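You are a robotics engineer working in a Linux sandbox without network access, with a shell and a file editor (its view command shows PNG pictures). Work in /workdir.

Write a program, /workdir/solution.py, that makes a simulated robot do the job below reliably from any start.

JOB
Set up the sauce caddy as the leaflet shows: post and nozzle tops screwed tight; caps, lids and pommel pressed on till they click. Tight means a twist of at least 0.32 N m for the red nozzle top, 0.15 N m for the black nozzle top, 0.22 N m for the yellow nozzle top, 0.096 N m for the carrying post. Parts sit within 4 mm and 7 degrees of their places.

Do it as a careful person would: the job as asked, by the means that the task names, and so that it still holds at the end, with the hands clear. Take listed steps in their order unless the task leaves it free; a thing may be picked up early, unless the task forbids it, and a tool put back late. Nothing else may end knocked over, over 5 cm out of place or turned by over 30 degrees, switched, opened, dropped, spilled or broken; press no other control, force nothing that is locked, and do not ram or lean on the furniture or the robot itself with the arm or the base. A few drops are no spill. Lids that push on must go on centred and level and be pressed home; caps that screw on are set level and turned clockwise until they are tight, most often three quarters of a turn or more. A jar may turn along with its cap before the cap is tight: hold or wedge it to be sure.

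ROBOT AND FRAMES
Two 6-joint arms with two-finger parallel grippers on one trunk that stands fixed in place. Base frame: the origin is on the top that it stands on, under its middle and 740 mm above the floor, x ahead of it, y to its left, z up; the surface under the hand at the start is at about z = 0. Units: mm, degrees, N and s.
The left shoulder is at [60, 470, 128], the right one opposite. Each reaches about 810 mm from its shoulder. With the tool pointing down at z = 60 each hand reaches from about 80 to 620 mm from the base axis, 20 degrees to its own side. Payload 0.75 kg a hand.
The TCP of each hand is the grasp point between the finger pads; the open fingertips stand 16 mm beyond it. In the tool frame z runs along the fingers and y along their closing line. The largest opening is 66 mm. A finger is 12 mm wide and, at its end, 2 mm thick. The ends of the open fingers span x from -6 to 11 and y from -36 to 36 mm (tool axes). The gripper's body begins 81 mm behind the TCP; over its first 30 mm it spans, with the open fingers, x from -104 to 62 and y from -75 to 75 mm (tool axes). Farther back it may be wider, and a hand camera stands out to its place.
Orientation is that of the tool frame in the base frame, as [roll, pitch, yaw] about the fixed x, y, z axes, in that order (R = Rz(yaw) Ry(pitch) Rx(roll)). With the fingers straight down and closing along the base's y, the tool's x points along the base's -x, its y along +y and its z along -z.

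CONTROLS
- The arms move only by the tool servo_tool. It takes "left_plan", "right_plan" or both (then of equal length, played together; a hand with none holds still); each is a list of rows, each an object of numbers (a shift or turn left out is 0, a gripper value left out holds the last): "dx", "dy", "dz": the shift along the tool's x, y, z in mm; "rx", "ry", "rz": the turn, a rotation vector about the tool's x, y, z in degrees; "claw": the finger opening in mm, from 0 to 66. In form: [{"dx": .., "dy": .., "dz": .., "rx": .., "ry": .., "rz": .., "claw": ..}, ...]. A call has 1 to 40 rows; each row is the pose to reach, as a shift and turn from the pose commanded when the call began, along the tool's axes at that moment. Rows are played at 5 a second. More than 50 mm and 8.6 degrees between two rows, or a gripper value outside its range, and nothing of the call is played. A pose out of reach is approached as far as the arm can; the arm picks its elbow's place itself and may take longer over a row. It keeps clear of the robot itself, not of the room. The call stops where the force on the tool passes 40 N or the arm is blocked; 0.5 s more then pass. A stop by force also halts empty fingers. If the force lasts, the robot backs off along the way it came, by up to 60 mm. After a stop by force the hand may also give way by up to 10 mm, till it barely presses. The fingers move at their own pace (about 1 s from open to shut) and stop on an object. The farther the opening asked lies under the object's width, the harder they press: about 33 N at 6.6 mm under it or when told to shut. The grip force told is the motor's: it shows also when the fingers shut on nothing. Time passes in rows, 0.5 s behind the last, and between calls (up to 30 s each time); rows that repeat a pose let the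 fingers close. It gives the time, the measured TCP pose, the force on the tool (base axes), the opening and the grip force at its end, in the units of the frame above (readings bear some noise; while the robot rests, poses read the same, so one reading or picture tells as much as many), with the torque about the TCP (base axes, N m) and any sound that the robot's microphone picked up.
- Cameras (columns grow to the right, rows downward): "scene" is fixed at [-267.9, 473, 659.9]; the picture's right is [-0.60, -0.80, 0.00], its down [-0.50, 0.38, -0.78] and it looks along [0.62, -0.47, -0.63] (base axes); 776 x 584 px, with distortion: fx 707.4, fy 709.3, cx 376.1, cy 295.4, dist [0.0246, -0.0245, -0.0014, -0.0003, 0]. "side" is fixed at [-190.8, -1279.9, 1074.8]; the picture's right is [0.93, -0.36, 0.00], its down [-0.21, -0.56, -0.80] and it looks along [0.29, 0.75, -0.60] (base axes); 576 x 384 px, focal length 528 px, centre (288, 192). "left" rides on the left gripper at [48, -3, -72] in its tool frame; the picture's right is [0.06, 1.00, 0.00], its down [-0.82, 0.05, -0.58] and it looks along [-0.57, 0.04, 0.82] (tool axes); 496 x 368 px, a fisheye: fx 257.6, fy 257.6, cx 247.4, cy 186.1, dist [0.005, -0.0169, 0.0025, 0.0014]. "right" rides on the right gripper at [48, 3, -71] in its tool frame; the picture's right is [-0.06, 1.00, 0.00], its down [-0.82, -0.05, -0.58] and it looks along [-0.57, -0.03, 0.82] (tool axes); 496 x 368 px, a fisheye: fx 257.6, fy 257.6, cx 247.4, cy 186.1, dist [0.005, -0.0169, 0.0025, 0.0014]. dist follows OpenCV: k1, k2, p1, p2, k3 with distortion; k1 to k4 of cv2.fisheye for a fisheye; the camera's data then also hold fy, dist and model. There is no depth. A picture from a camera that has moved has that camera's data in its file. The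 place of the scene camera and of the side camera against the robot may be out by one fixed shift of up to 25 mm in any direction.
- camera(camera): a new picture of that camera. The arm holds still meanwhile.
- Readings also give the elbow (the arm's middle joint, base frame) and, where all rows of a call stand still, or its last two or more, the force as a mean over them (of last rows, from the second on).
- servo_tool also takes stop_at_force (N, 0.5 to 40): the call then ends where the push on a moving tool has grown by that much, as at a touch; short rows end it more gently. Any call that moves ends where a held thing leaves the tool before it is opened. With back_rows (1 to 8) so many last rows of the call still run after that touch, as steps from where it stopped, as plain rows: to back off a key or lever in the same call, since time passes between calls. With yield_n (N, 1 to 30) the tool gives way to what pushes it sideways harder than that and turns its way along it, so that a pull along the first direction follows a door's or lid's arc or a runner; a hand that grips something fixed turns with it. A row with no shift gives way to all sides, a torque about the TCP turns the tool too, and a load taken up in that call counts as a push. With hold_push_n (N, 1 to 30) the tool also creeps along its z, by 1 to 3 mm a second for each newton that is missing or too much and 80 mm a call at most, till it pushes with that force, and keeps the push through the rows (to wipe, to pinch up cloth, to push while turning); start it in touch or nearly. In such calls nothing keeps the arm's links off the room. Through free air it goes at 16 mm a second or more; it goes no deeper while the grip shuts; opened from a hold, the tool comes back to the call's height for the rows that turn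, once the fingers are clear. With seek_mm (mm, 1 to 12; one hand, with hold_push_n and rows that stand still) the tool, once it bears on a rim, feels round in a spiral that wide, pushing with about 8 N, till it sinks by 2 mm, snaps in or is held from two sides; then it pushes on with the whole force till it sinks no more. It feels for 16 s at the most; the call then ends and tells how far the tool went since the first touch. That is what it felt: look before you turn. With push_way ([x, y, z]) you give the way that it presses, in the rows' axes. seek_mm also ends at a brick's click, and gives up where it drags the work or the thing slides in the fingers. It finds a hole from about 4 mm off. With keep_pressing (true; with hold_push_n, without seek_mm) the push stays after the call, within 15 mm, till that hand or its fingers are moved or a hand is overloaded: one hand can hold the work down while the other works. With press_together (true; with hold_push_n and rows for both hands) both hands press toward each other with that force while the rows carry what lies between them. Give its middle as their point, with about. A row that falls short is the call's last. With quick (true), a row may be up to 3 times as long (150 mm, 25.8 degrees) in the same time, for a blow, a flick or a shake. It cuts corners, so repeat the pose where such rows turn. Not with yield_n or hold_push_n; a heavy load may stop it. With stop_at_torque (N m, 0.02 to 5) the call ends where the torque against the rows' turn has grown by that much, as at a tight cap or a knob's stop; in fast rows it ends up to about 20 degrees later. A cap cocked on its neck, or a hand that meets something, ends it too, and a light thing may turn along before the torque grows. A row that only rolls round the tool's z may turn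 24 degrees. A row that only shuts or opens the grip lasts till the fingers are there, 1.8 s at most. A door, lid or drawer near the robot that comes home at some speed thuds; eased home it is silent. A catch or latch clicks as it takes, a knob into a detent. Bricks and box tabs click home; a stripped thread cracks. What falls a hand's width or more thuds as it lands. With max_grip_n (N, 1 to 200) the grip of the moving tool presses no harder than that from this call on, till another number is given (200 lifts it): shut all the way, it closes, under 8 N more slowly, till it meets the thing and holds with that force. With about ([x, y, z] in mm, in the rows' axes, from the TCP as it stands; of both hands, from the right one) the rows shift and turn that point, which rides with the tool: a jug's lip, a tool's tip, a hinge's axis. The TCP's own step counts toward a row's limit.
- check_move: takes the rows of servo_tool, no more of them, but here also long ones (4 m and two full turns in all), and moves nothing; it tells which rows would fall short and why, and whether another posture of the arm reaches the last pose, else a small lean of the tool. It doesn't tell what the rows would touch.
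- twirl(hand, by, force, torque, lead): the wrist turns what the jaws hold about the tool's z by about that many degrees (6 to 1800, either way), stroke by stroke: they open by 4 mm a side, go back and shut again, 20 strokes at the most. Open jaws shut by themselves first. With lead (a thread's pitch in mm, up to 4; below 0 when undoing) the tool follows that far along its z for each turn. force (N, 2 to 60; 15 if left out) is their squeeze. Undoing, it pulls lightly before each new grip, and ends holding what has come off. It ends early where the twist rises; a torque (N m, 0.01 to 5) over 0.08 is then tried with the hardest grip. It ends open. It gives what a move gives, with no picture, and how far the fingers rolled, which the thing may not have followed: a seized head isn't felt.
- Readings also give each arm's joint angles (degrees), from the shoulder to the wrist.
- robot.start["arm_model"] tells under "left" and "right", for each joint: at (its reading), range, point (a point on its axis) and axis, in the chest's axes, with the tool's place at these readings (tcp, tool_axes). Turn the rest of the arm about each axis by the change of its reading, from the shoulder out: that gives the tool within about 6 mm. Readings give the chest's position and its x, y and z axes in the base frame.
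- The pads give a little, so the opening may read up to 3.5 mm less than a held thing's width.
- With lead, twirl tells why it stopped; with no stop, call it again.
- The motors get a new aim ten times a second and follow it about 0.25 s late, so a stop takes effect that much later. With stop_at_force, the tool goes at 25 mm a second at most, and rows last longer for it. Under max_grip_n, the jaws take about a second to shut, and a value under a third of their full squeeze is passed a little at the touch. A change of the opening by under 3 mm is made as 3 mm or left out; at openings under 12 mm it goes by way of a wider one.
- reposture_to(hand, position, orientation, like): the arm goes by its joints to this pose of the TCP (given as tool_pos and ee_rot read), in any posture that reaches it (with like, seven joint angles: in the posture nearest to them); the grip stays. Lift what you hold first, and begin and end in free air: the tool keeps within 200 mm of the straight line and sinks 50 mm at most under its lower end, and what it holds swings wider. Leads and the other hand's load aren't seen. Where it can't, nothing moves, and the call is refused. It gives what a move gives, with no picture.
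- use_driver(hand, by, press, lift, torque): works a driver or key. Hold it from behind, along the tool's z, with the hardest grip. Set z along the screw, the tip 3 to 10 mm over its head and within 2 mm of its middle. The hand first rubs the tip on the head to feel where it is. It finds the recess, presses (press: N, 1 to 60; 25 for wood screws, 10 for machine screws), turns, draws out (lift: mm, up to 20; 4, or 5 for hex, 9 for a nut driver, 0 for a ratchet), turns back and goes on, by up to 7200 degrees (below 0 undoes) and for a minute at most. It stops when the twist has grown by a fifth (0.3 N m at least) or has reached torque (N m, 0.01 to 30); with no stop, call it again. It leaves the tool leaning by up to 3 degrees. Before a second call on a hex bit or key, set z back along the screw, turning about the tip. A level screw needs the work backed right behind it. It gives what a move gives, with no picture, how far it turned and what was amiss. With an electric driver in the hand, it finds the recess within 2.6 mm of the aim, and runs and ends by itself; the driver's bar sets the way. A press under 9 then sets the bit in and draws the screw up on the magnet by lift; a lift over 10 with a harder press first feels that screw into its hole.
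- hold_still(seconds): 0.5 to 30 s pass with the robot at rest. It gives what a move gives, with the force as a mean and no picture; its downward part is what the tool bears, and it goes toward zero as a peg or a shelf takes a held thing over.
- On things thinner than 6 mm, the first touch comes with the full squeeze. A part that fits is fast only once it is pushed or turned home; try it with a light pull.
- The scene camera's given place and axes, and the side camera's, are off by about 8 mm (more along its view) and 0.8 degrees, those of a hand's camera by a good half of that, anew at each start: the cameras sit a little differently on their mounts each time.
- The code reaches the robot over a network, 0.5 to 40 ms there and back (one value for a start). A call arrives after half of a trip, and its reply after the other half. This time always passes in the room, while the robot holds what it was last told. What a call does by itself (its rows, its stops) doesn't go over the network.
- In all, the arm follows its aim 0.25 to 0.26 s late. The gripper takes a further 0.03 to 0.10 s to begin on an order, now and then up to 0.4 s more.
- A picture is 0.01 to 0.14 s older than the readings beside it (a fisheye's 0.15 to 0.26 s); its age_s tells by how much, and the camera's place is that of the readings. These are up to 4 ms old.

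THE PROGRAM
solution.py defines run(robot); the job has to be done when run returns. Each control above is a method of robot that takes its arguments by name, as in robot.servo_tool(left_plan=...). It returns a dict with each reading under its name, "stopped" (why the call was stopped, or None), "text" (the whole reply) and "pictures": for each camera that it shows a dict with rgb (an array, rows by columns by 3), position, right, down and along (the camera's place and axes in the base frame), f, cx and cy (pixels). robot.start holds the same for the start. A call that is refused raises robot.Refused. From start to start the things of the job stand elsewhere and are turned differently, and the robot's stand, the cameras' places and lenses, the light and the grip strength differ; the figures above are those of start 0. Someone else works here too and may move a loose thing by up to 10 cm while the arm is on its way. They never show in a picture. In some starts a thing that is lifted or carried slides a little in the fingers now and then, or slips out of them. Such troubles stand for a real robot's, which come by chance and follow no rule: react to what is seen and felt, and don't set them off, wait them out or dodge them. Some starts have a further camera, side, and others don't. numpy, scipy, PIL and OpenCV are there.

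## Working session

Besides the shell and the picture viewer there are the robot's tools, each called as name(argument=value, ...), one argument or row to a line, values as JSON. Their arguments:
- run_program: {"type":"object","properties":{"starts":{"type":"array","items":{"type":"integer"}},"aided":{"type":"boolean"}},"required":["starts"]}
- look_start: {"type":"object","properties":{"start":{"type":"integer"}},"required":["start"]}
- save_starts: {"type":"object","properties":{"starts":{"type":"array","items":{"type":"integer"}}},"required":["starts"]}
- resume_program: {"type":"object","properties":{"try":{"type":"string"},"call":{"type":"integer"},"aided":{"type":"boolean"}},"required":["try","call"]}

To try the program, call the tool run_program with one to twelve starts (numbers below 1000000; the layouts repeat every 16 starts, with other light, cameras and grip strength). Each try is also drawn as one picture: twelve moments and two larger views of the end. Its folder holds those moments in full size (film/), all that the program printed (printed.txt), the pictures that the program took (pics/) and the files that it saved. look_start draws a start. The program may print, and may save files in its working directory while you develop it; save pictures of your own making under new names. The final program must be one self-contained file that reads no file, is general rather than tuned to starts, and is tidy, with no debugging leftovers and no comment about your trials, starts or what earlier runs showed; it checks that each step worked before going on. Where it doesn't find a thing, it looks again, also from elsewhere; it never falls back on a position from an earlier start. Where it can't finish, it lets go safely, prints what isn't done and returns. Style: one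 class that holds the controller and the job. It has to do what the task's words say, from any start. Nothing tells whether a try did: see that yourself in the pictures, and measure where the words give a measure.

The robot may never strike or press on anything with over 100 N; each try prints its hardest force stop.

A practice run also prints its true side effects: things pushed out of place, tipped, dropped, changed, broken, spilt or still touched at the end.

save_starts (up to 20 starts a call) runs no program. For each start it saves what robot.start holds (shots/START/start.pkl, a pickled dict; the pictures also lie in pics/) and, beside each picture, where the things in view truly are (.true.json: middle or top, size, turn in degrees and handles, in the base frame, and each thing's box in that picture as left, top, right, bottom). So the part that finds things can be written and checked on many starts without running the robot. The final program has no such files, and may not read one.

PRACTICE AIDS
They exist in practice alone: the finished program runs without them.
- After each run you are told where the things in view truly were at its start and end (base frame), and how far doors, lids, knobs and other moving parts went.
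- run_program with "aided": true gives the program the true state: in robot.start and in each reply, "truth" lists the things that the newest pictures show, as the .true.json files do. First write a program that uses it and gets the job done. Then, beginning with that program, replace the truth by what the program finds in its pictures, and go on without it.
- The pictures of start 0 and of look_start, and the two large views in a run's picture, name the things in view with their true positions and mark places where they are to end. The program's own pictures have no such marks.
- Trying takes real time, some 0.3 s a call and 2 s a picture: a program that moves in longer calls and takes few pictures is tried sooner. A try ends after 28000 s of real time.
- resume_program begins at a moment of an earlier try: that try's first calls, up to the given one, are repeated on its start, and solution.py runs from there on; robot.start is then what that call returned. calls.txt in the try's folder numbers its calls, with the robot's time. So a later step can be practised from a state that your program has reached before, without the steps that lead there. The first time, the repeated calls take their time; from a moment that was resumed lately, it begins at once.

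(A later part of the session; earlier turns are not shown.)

```bash
cd /workdir && sed -n 1560,2082p solution.py
```

```text
        def easy_to_tip(spot):
            grips = [pose(spot + RADIUS[part.kind] * EZ, facing(YAWS + 180 * (lean > 0), lean)) @ pose(-PAD)
                     for lean, _ in TIPPING]
            costs = np.array([self.rate(hand, tools, opening_for(part.kind), ignore=[part])
                              + 4 * (k > 0) for hand in SIDE for k, tools in enumerate(grips)])
            costs = np.max([np.roll(costs, k, 1) for k in (-1, 0, 1)], axis=0).min(0)
            return lambda axes: np.where(abs(axes[:, 2]) < 0.4,
                                         costs[np.round(heading(axes.T) / 15).astype(int)], np.inf)

        lies = abs(part.frame[2, 2]) < 0.7
        ways = [self.plan(part, spot, TIPPING, judge=upward) for spot in spots if lies]
        if min(ways + [NO_WAY], key=cost).cost > 16:
            for spot in spots:
                ways.append(self.plan(part, spot, LEANS if lies else TIPPING, judge=easy_to_tip(spot)))
                if np.isfinite(ways[-1].cost):
                    ways[-1].cost += 14
        return min(ways + [NO_WAY], key=cost)

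    def grip(self, hand, part):
        """Shuts the fingers on a part, which draws it into their middle."""
        centre = pose(HEIGHT[part.kind] / 2 * EZ)
        gap = self.claw(hand, 0, max_grip_n=200)
        grip = pose(-PAD) @ inverse(self.tool(hand)) @ part.frame
        by_its_ends = abs(grip[1, 2]) > 0.7
        width = (HEIGHT if by_its_ends else GRIP_WIDTH)[part.kind]
        if self.now['stopped'] or not -4.5 < gap - width < 2.5:
            raise Trouble(f'the fingers missed the {part.name}')
        square = unit(grip[:3, 2] * ([0, 1, 0] if by_its_ends else [1, 0, 1]))
        grip = pose(rotation=swing(grip[:3, 2], square)) @ grip @ centre
        grip[1, 3] = 0
        self.arms[hand].held, part.in_hand = part, pose(PAD) @ grip @ inverse(centre)

    def take(self, part, way):
        """Picks a part up; tells False, and leaves it, if it has turned or does not come along."""
        hand, grip, approach = way.hand, way.grip, approach_to(part)
        self.travel(hand, part.frame @ grip @ approach, claw=way.gap)
        if not self.refit(part, self.look(hand)):
            return False
        self.settle(hand, part.frame @ grip @ approach, within=(3, 3, 8), tries=2)
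        self.slide(hand, raised(part.frame @ grip, 1.5))
        self.settle(hand, raised(part.frame @ grip, 1.5), within=(1.5, 1.5, 2.5), tries=2)
        if not self.refit(part, self.look(hand), 6):
            self.slide(hand, self.tool(hand) @ approach)
            return False
        self.settle(hand, part.frame @ grip, within=(0.9, 0.9, 1.5), tries=4)
        self.grip(hand, part)
        gripped = self.tool(hand)
        self.slide(hand, raised(gripped, 30), 8)
        if part.kind == 'post':
            self.check_hold(hand, self.look(hand))
            if (self.tool(hand) @ part.in_hand)[2, 3] < part.frame[2, 3] + 19:
                self.lower(hand, gripped, range(25, -1, -5))
                self.release(hand, part.frame)
                return False
        return True

    def let_go(self, hand, frame):
        """Opens the fingers on the held part, which is then thought to be at frame."""
        arm, part = self.arms[hand], self.arms[hand].held
        self.bear(hand, self.tool(hand), 0 * EZ, claw=opening_for(part.kind), rest=3)
        arm.held, part.in_hand, part.frame = None, None, frame

    def release(self, hand, frame):
        """Lets go and draws back."""
        part = self.arms[hand].held
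        self.let_go(hand, frame)
        self.slide(hand, self.tool(hand) @ approach_to(part), rest=1)

    def lower(self, hand, tool, heights, step=5):
        """Lowers the held part from height to height over a pose of the tool, till it is held up.

        Gives how far its foot then is from where that pose would have it.
        """
        for height in heights:
            self.slide(hand, raised(tool, height), step, free=False, rest=1)
            miss = self.miss(hand, tool, self.arms[hand].held.in_hand[:3, 3])
            if miss[2] > height + 3:
                break
        return miss

    def set_down(self, hand, tool):
        """Sets the held part on the floor under a pose of the tool."""
        part = self.arms[hand].held
        self.travel(hand, raised(tool, 22))
        self.check_hold(hand, self.look(hand))
        corners = np.vstack(bodies(part, tool @ part.in_hand))
        lowest = min(corners[:, 2].min(), carry(tool, FINGER_POINTS)[:, 2].min() - 1)
        self.slide(hand, raised(tool, floor_at(corners.mean(0)) - lowest - 1), 8, free=False)
        frame = self.tool(hand) @ part.in_hand
        axis = np.sign(frame[2, 2]) * EZ if abs(frame[2, 2]) > 0.7 else unit(frame[:3, 2] * [1, 1, 0])
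        self.release(hand, resting(part.kind, middle(part, frame), axis))
        self.refit(part, self.look(hand))

    def shift(self, part, way):
        if self.take(part, way):
            self.set_down(way.hand, way.goal @ way.grip)

    def fetch(self, part, place, leans):
        """Takes a part so that it can be set on its place; gives the hand and the part's goal."""
        for _ in range(9):
            if part.kind == 'cap':
                self.inspect(part)
            if part.frame[2, 2] > 0.7:
                way = self.plan(part, place, leans)
                direct = way.cost < 12 or part.stand is not None
                detour = way if direct else self.hand_over(part, place, leans)
                if way.cost < detour.cost + 4:
                    if self.take(part, way):
                        return way.hand, way.goal
                    continue
            else:
                detour = self.righting(part)
            if np.isinf(detour.cost):
                break
            self.shift(part, detour)
        raise Trouble(f'there is no way to take the {part.name}')

    def prepare(self, part):
        """Stands a low part upright, away from where post and bottles will bar the way to it."""
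        for _ in range(4):
            if part.kind == 'cap':
                self.inspect(part)
            cramped = level_distance(self.towers(), middle(part)).min() < 105
            if part.frame[2, 2] < 0.7:
                ways = [self.righting(part)]
            else:
                ways = [self.plan(part, spot, LEANS) for spot in self.free_spots(part, 60) if cramped]
            way = min(ways + [NO_WAY], key=cost)
            if way.cost > (90 if cramped else 35):
                return
            self.shift(part, way)

    # ------------------------------------------------------------ setting parts on their places

    def place_of(self, part):
        if part.carrier is None:
            return carry(self.plate, np.array([part.place]))[0]
        return self.parts[part.carrier].frame[:3, 3] + SEAT[part.kind] * EZ

    def base_of(self, part):
        """The place on the plate over which a part belongs."""
        return self.place_of(part) if part.carrier is None else self.base_of(self.parts[part.carrier])

    def sight(self, part, view):
        """Corrects where, seen from above, a part and those under it stand on the caddy."""
        base, offsets = self.base_of(part), level_grid(4, 1)
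        spots = base + (part.frame[2, 3] - base[2]) * EZ + offsets[np.hypot(*offsets[:, :2].T) < 4.2]
        rough = best_trial(part, pose(spots, part.frame[:3, :3]), [view], [self.usable(view, part)])[1]
        score, frame = self.best_fit(part, view, [part.frame, rough], [1, 1, 0.1, 0.01, 0.01, 0.01])
        if score > 0.5 and level_distance(frame[:3, 3], base) < 5.5:
            shift = pose((frame - part.frame)[:3, 3] * [1, 1, 0])
            for other in self.standing_about():
                if other is part or other.placed and level_distance(middle(other), frame[:3, 3]) < 15:
                    other.frame = shift @ other.frame
        return score

    def lookout(self, hand, part, over):
        """A pose near over from which fingers and held part leave the carrier in plain view."""
        arm, carrier = self.arms[hand], self.parts[part.carrier]
        shifts = (level_grid(75, 25) + np.array([0, 20, 45, 75, 110])[:, None, None] * EZ).reshape(-1, 3)
        tools = pose(shifts) @ over
        view = SimpleNamespace(**{**vars(arm.view), 'camera': arm.mount})
        free = 1 - silhouette(view, finger_bodies(self.gap(hand)) + bodies(part, part.in_hand), 6)
        free[:25] = free[-25:] = free[:, :60] = free[:, -60:] = 0
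        points = carry(inverse(tools) @ carrier.frame, skin(carrier.kind, 20, 3))
        hidden = 1 - sample(free, project(view, points)).mean(1)
        costs = 25 * hidden + np.linalg.norm(shifts, axis=1) / 25
        return tools[(costs + self.rate(hand, tools, self.gap(hand), self.load(hand))).argmin()]

    def size_up(self, hand, part, over):
        """Measures the held part, and its carrier, and brings the tool to the pose over."""
        carrier = None if part.carrier == 'post' else self.parts.get(part.carrier)
        self.travel(hand, over if carrier is None else self.lookout(hand, part, over))
        view = self.look(hand)
        self.check_hold(hand, view)
        if carrier is not None:
            if self.sight(carrier, view) < 0.3:
                raise Trouble(f'the {carrier.name} is not in its place')
            self.travel(hand, over, rest=0)

    def insert(self, part, go_home):
        """Takes a part and lowers it past the rim of its place; go_home does the rest of the way.

        Where it lands on the rim, or does not get home, it is tried next where the opening then
        most likely is. Gives the hand, which still holds the part.
        """
        (hover, *stages), entered, play = ENTRY[part.kind]
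        hand, goal = self.fetch(part, self.place_of(part), SPOON_LEANS if part.kind == 'spoon' else LEANS)
        offsets = level_grid(4 * play, play / 3)
        chances = (1 + np.sum(offsets ** 2, axis=1) / (1.3 * play) ** 2) ** -2.5

        def fits(spots):
            return np.exp(-(level_distance(spots[..., None, :], offsets) / play) ** 4)

        def tool_at(offset):
            return pose(self.place_of(part) + offset, goal[:3, :3]) @ inverse(part.in_hand)

        self.clicked = False
        height = 62 if part.kind == 'post' else hover + 9  # lower down the post's foot mirrors the plate
        for _ in range(12):
            self.size_up(hand, part, tool_at(height * EZ))
            offset = offsets[(fits(offsets) @ chances).argmax()]
            tool, foot = tool_at(offset), part.in_hand[:3, 3]
            self.settle(hand, raised(tool, hover), foot, within=(0.6, 0.6, 2.5), tries=6)
            spot = offset + self.miss(hand, tool, foot)
            miss = self.lower(hand, tool, stages)
            if (miss[2] < entered or self.clicked) and go_home(hand, pose(miss * [1, 1, 0]) @ tool):
                return hand
            chances *= 1 - 0.8 * fits(spot)
            self.slide(hand, raised(tool, hover + 7), rest=1)
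        raise Trouble(f'the {part.name} does not go in')

    def in_place(self, part, view, enough):
        """Whether the part shows on its place; one that has clicked on is where its carrier is."""
        return (self.sight(part, view) > enough
                or part.clicked and self.sight(self.parts[part.carrier], view) > enough)

    def come_off(self, hand, part, rise):
        """Draws the open fingers up off a part on the caddy, and checks that it stays there.

        They first dip a little, which frees a fingertip that has caught in the part's wall.
        """
        tool = self.tool(hand)
        for dip in (6, 10):
            self.slide(hand, raised(tool, -dip), 4, free=False, rest=1)
            self.slide(hand, raised(tool, rise), rest=1)
            if self.in_place(part, self.look(hand), 0.38):
                return
        raise Trouble(f'the {part.name} does not sit in its place')

    def sink(self, hand, tool):
        """Lowers the held part till it bears on its place; tells whether it got there."""
        part = self.arms[hand].held
        heights = {'spoon': [10, 4, -1.5], 'nozzle': [3], 'post': [-1]}.get(part.kind, [-1.5])
        miss = self.lower(hand, tool, heights, 3 if part.name in TIGHT else 6)
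        if part.kind == 'post':
            seen = self.check_hold(hand, self.look(hand))
            if not seen or level_distance((self.tool(hand) @ part.in_hand)[:3, 3], self.place_of(part)) > 6:
                return False
        return miss[2] < ENTRY[part.kind][1] * (1 if part.kind == 'nozzle' else 0.7)

    def stand_in(self, part):
        """Stands a bottle or pot in its ring, or a spoon in its socket."""
        hand = self.insert(part, self.sink)
        axes = (self.tool(hand) @ part.in_hand)[:3, :3]
        self.release(hand, pose(self.place_of(part), swing(axes[:, 2], EZ) @ axes))
        self.refit(part, self.look(hand), 5)
        part.placed = True

    def set_on_thread(self, part):
        hand = self.insert(part, self.sink)
        self.let_go(hand, pose(self.place_of(part) + 5 * EZ * (part.kind == 'nozzle')))
        part.placed = True

    def press(self, hand, tool):
        """Pushes harder and harder toward this pose of the tool; tells whether something clicked."""
        self.slide(hand, raised(tool, 1), 3, free=False)
        for force in (6, 11, 16, 21, 26, 31, 36):
            height = self.miss(hand, tool)[2]
            if self.clicked or height < -8:
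                break
            self.bear(hand, raised(tool, height), -force * EZ, rest=2)
        return self.clicked

    def press_on(self, part):
        """Sets a cap, lid or pommel on its carrier and presses it with the fingers round it.

        The pommel may slide through the fingers first; then it is left on its pin.
        """
        hand = self.insert(part, lambda hand, tool: self.press(hand, tool) or part.kind == 'pommel')
        self.let_go(hand, pose(self.place_of(part)))
        part.placed, part.clicked = True, self.clicked
        self.come_off(hand, part, 22)
        if not part.clicked:
            raise Trouble(f'the {part.name} did not click')

    def press_from_above(self, part):
        """Presses a part that sits on its carrier home with the shut fingertips."""
        top = part.frame[:3, 3] + HEIGHT[part.kind] * EZ
        tools = pose(top, facing(*(a.ravel() for a in np.meshgrid(YAWS, (0, 12, -12, 24))))) @ pose(-16.5 * EZ)
        ignore = [other for other in self.standing_about() if level_distance(middle(other), top) < 15]
        costs = {hand: self.rate(hand, tools, 0, ignore=ignore) + self.rate(hand, raised(tools, 25), OPEN)
                 + 30 * np.hypot(*tools[:, :2, 2].T) for hand in SIDE}
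        hand = min(SIDE, key=lambda h: costs[h].min())
        tool = tools[costs[hand].argmin()]
        self.travel(hand, raised(tool, 25), claw=OPEN)
        self.claw(hand, 0, max_grip_n=200)
        self.settle(hand, raised(tool, 9), 16 * EZ, within=(0.8, 0.8, 2))
        self.clicked = False
        part.clicked |= self.press(hand, tool)
        self.slide(hand, raised(tool, 30), claw=OPEN)
        if not part.clicked:
            raise Trouble(f'the {part.name} did not click')

    # ------------------------------------------------------------ screwing

    def around(self, hand, part, height, yaw):
        """Upright tool poses whose pads are at this height of an upright part."""
        return self.within_reach(hand, pose(part.frame[:3, 3] + height * EZ, facing(yaw)) @ pose(-PAD))

    def reach_round(self, part, height):
        """Brings the open hand that has most room for turning to a part; gives that hand."""
        tools = {hand: self.around(hand, part, height, YAWS) for hand in SIDE}
        costs = {hand: np.minimum(self.rate(hand, tools[hand], GRIP_WIDTH[part.kind] + 12, ignore=[part]), 99)
                 + 200 * np.hypot(*tools[hand][:, :2, 2].T) for hand in SIDE}
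        hand = min(SIDE, key=lambda h: costs[h].mean() + 2 * self.arms[h].parked)
        tool = tools[hand][(costs[hand] + 2 * self.effort(hand, tools[hand])).argmin()]
        if np.linalg.norm(self.miss(hand, tool)) > 15:
            self.travel(hand, self.within_reach(hand, raised(tool, 20)), claw=opening_for(part.kind))
        return hand

    def regrip(self, hand, part, height, rolled, squeeze):
        """Opens the fingers a little, rolls them to this angle, and grips the part again.

        Over a bottle they roll higher up, where their thick ends are clear of the post.
        """
        def centred(rise=0):
            return self.around(hand, part, height + rise, heading(-self.tool(hand)[:3, 0]))

        opening = GRIP_WIDTH[part.kind] + 12
        if self.gap(hand) < opening - 6:
            self.bear(hand, centred(), 0 * EZ, claw=opening, rest=2)
        self.slide(hand, centred(20 * (part.kind == 'nozzle')), claw=opening)
        self.roll(hand, rolled - self.rolled(hand), 24)
        self.settle(hand, centred(), within=(0.8, 0.8, 1.8), tries=5)
        if abs(self.claw(hand, 0, max_grip_n=squeeze) - GRIP_WIDTH[part.kind] + 1.5) > 3:
            raise Trouble(f'the {part.name} is not between the fingers')

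    def stroke(self, hand, part, height, squeeze, push, torque):
        """Turns a part clockwise as far as the wrist goes; tells whether it ran freely."""
        self.regrip(hand, part, height, -145, squeeze)
        if push:
            self.bear(hand, self.tool(hand), -push * EZ)
        return self.roll(hand, 145 - self.rolled(hand), 12, stop_at_torque=torque)

    def tighten(self, hand, part, steps):
        """Turns the gripped part on in small steps; tells whether it got tight."""
        twists, wanted = [0.0], 1.25 * TIGHT[part.name] + 0.07
        for _ in range(steps):
            self.roll(hand, 4, 4, rest=3)
            twists.append(self.twist(hand))
            if np.mean(twists[-2:]) > wanted and len(twists) > 2:
                self.roll(hand, 4, 4, rest=3)
                return True
        return False

    def screw_post(self, post):
        hand = self.reach_round(post, 115)
        for _ in range(9):
            if not self.stroke(hand, post, 115, 15, 0, 0.1):
                self.regrip(hand, post, 115, min(self.rolled(hand), 40), 200)
                if self.tighten(hand, post, 20):
                    self.claw(hand, opening_for('post'))
                    return
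        raise Trouble('the post does not get tight')

    def wedging(self, hand, nozzle, bottle, ring):
        """The way to cant a bottle, and the grip on its top, that leave most room for turning."""
        inward = unit((shoulder(hand) - self.origin(hand) - ring) * [1, 1, 0])
        grips = pose((SEAT['nozzle'] + 8) * EZ, facing(YAWS)) @ pose(-PAD)
        load, choices = (nozzle, pose(PAD + 8 * EZ, DOWN)), []
        opened = np.minimum(self.rate(hand, pose(ring - 6 * EZ) @ grips, opening_for('nozzle'), load, [bottle]), 25)
        for way in about(EZ, YAWS)[..., 0]:
            costs = np.max([self.rate(hand, canted(ring, way, angle) @ grips, 40, load, [bottle])
                            for angle in (3, 10, 18)] + [opened], axis=0)
            costs = np.max([np.roll(costs, k) for k in range(5)], axis=0) + 0.01 * costs
            choices.append((costs.min() - 3 * way @ inward, way, grips[costs.argmin()]))
        cost, way, grip = min(choices, key=first)
        if np.isinf(cost):
            raise Trouble(f'there is no room to wedge the {bottle.name}')
        return way, grip

    def tighten_wedged(self, hand, nozzle, bottle):
        """Cants the bottle till it jams in its ring, tightens its top, and sets it upright again."""
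        ring = self.place_of(bottle)
        way, grip = self.wedging(hand, nozzle, bottle, ring)
        self.regrip(hand, nozzle, 8, -SIDE[hand] * self.joints_for(hand, pose(ring) @ grip)[5], 200)
        self.slide(hand, canted(ring, way, 11) @ grip, 5, free=False)
        for angle in (12.5, 14.5):
            self.bear(hand, canted(ring, way, angle) @ grip, 4 * way - 4 * EZ, rest=1)
            tight = self.tighten(hand, nozzle, 7)
            tool = about(np.cross(EZ, way), -angle) @ self.tool(hand)[:3, :3]
            grip = inverse(pose(ring)) @ self.around(hand, nozzle, 8, heading(-tool[:, 0]))
            if tight:
                break
        self.slide(hand, raised(pose(ring) @ grip, 2), 5, free=False)
        self.slide(hand, raised(pose(ring) @ grip, -1), 3, free=False)
        return tight

    def screw_nozzle(self, nozzle):
        """Runs a top down under a push that keeps its bottle still, then tightens it."""
        bottle = self.parts[nozzle.carrier]
        bottle.frame = pose(self.place_of(bottle))
        nozzle.frame = pose(self.place_of(nozzle) + 5 * EZ)
        hand = self.reach_round(nozzle, 8)
        for count in range(7):
            free = self.stroke(hand, nozzle, 8, 200, 12, 0.15)
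            nozzle.frame = pose(self.place_of(nozzle) + max(0, 3 - 2 * count) * EZ)
            if count >= 2 or not free:
                tight = self.tighten_wedged(hand, nozzle, bottle)
                self.bear(hand, self.tool(hand), 0 * EZ, claw=opening_for('nozzle'), rest=3)
                nozzle.frame = pose(self.place_of(nozzle))
                self.come_off(hand, nozzle, 18)
                if tight:
                    return
        raise Trouble(f'the {nozzle.name} does not get tight')

    # ------------------------------------------------------------ the job

    def mount(self, part):
        if part.kind in ('post', 'nozzle'):
            if not part.placed:
                self.set_on_thread(part)
            (self.screw_post if part.kind == 'post' else self.screw_nozzle)(part)
        elif not part.placed:
            (self.stand_in if part.carrier is None else self.press_on)(part)
        elif part.carrier is not None and not part.clicked:
            self.press_from_above(part)
        part.done = True

    def put_back(self, hand):
        """Sets the held post or spoon in its holder again."""
        part = self.arms[hand].held
        tool = part.frame @ inverse(part.in_hand)
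        self.slide(hand, raised(self.tool(hand), 35))
        self.travel(hand, raised(tool, 45))
        for _ in range(5):
            self.settle(hand, raised(tool, 33), part.in_hand[:3, 3], within=(0.7, 0.7, 3))
            if self.lower(hand, tool, range(25, -1, -5))[2] < 9:
                break
        self.release(hand, part.stand)

    def put_aside(self, hand):
        """Sets the held part down on a free spot, lying or standing as it is."""
        part = self.arms[hand].held
        frame = self.tool(hand) @ part.in_hand
        axis = np.sign(frame[2, 2]) * EZ if abs(frame[2, 2]) > 0.5 else unit(frame[:3, 2] * [1, 1, 0])
        axes = about(EZ, YAWS) @ swing(frame[:3, 2], axis) @ frame[:3, :3]
        lowest = (np.vstack(BODIES[part.kind]) @ axes[0, 2]).min()
        tools = np.vstack([pose(spot - lowest * EZ - HEIGHT[part.kind] / 2 * axes[:, :, 2] * [1, 1, 0], axes)
                           for spot in self.free_spots(part, 120 * SIDE[hand], 8)]) @ inverse(part.in_hand)
        costs = self.rate(hand, tools, opening_for(part.kind)) + self.effort(hand, tools)
        self.slide(hand, raised(self.tool(hand), 25))
        self.set_down(hand, tools[(costs + self.whim * self.dice.random(len(costs))).argmin()])

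    def free_hands(self):
        """Leaves both hands empty, open and clear of what they worked on."""
        for hand, arm in self.arms.items():
            if arm.held is not None:
                (self.put_aside if arm.held.stand is None else self.put_back)(hand)
            elif not arm.parked:
                if arm.adrift:
                    self.bear(hand, self.tool(hand), 0 * EZ)
                if self.clearance(hand, self.joints(hand)[None], self.gap(hand))[0] < 4:
                    self.bear(hand, self.tool(hand), 0 * EZ, claw=min(OPEN, self.gap(hand) + 18), rest=3)
                    backs = self.tool(hand) @ pose(np.array([-30 * EZ, -15 * EZ, 30 * EX, 0 * EZ]))
                    self.slide(hand, backs[self.rate(hand, backs, self.gap(hand)).argmin()])

    def recover(self, part):
        """Frees the hands and finds out where the part has got to."""
        self.free_hands()
        if part.frame is not None and part.carrier in (None, *self.done()):
            place = self.place_of(part)
            if level_distance(part.frame[:3, 3], place) < 25:
                last, part.frame, part.placed = part.frame, pose(place + 2 * EZ), True
                if self.in_place(part, self.look_from(self.viewpoint(middle(part), 170, slant=25)), 0.5):
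                    part.frame = raised(part.frame, -2)
                    return
                part.frame, part.placed, part.clicked = last, False, False
        self.find(part)

    def persist(self, step, part, attempts):
        """Does a step on a part; where that goes wrong, again and in other ways."""
        for attempt in range(attempts):
            self.whim = 3.0 * attempt
            try:
                if attempt or part.frame is None or any(arm.held for arm in self.arms.values()):
                    self.recover(part)
                return step(part)
            except (Trouble, ValueError) as trouble:
                print(f'{part.name}: {trouble}')
        with contextlib.suppress(Trouble, ValueError):
            self.free_hands()

    def done(self):
        return [part.name for part in self.parts.values() if part.done]

    def work(self):
        """Does the job, and takes up once more at the end what did not work at first."""
        self.survey()
        *rest, pommel = self.parts.values()
        for part in 2 * rest + [pommel]:
            if part.done or part.carrier not in (None, *self.done()):
                continue
            if part.kind in ('post', 'bottle'):
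                for low in self.parts.values():
                    if low.kind in ('nozzle', 'cap') and not low.placed:
                        self.persist(self.prepare, low, 3)
            self.persist(self.mount, part, 6)

    def finish(self):
        """Takes the hands away; gives the names of the parts that are not on."""
        for attempt in range(3):
            self.whim = 3.0 * attempt
            with contextlib.suppress(Trouble, ValueError):
                self.free_hands()
                for hand, arm in self.arms.items():
                    if not arm.parked:
                        self.park(hand)
                break
        return [part.name for part in self.parts.values() if not part.done]


def run(robot):
    job = Job(robot)
    try:
        job.work()
    except (Trouble, ValueError) as trouble:
        print(f'Cannot go on: {trouble}.')
    missing = job.finish()
    print(f'Not done: {", ".join(missing)}.' if missing else 'The caddy is set up.')
```

```bash
cd /workdir && cp solution.py tmp/solution_048.py
```

```text
(no output)
```

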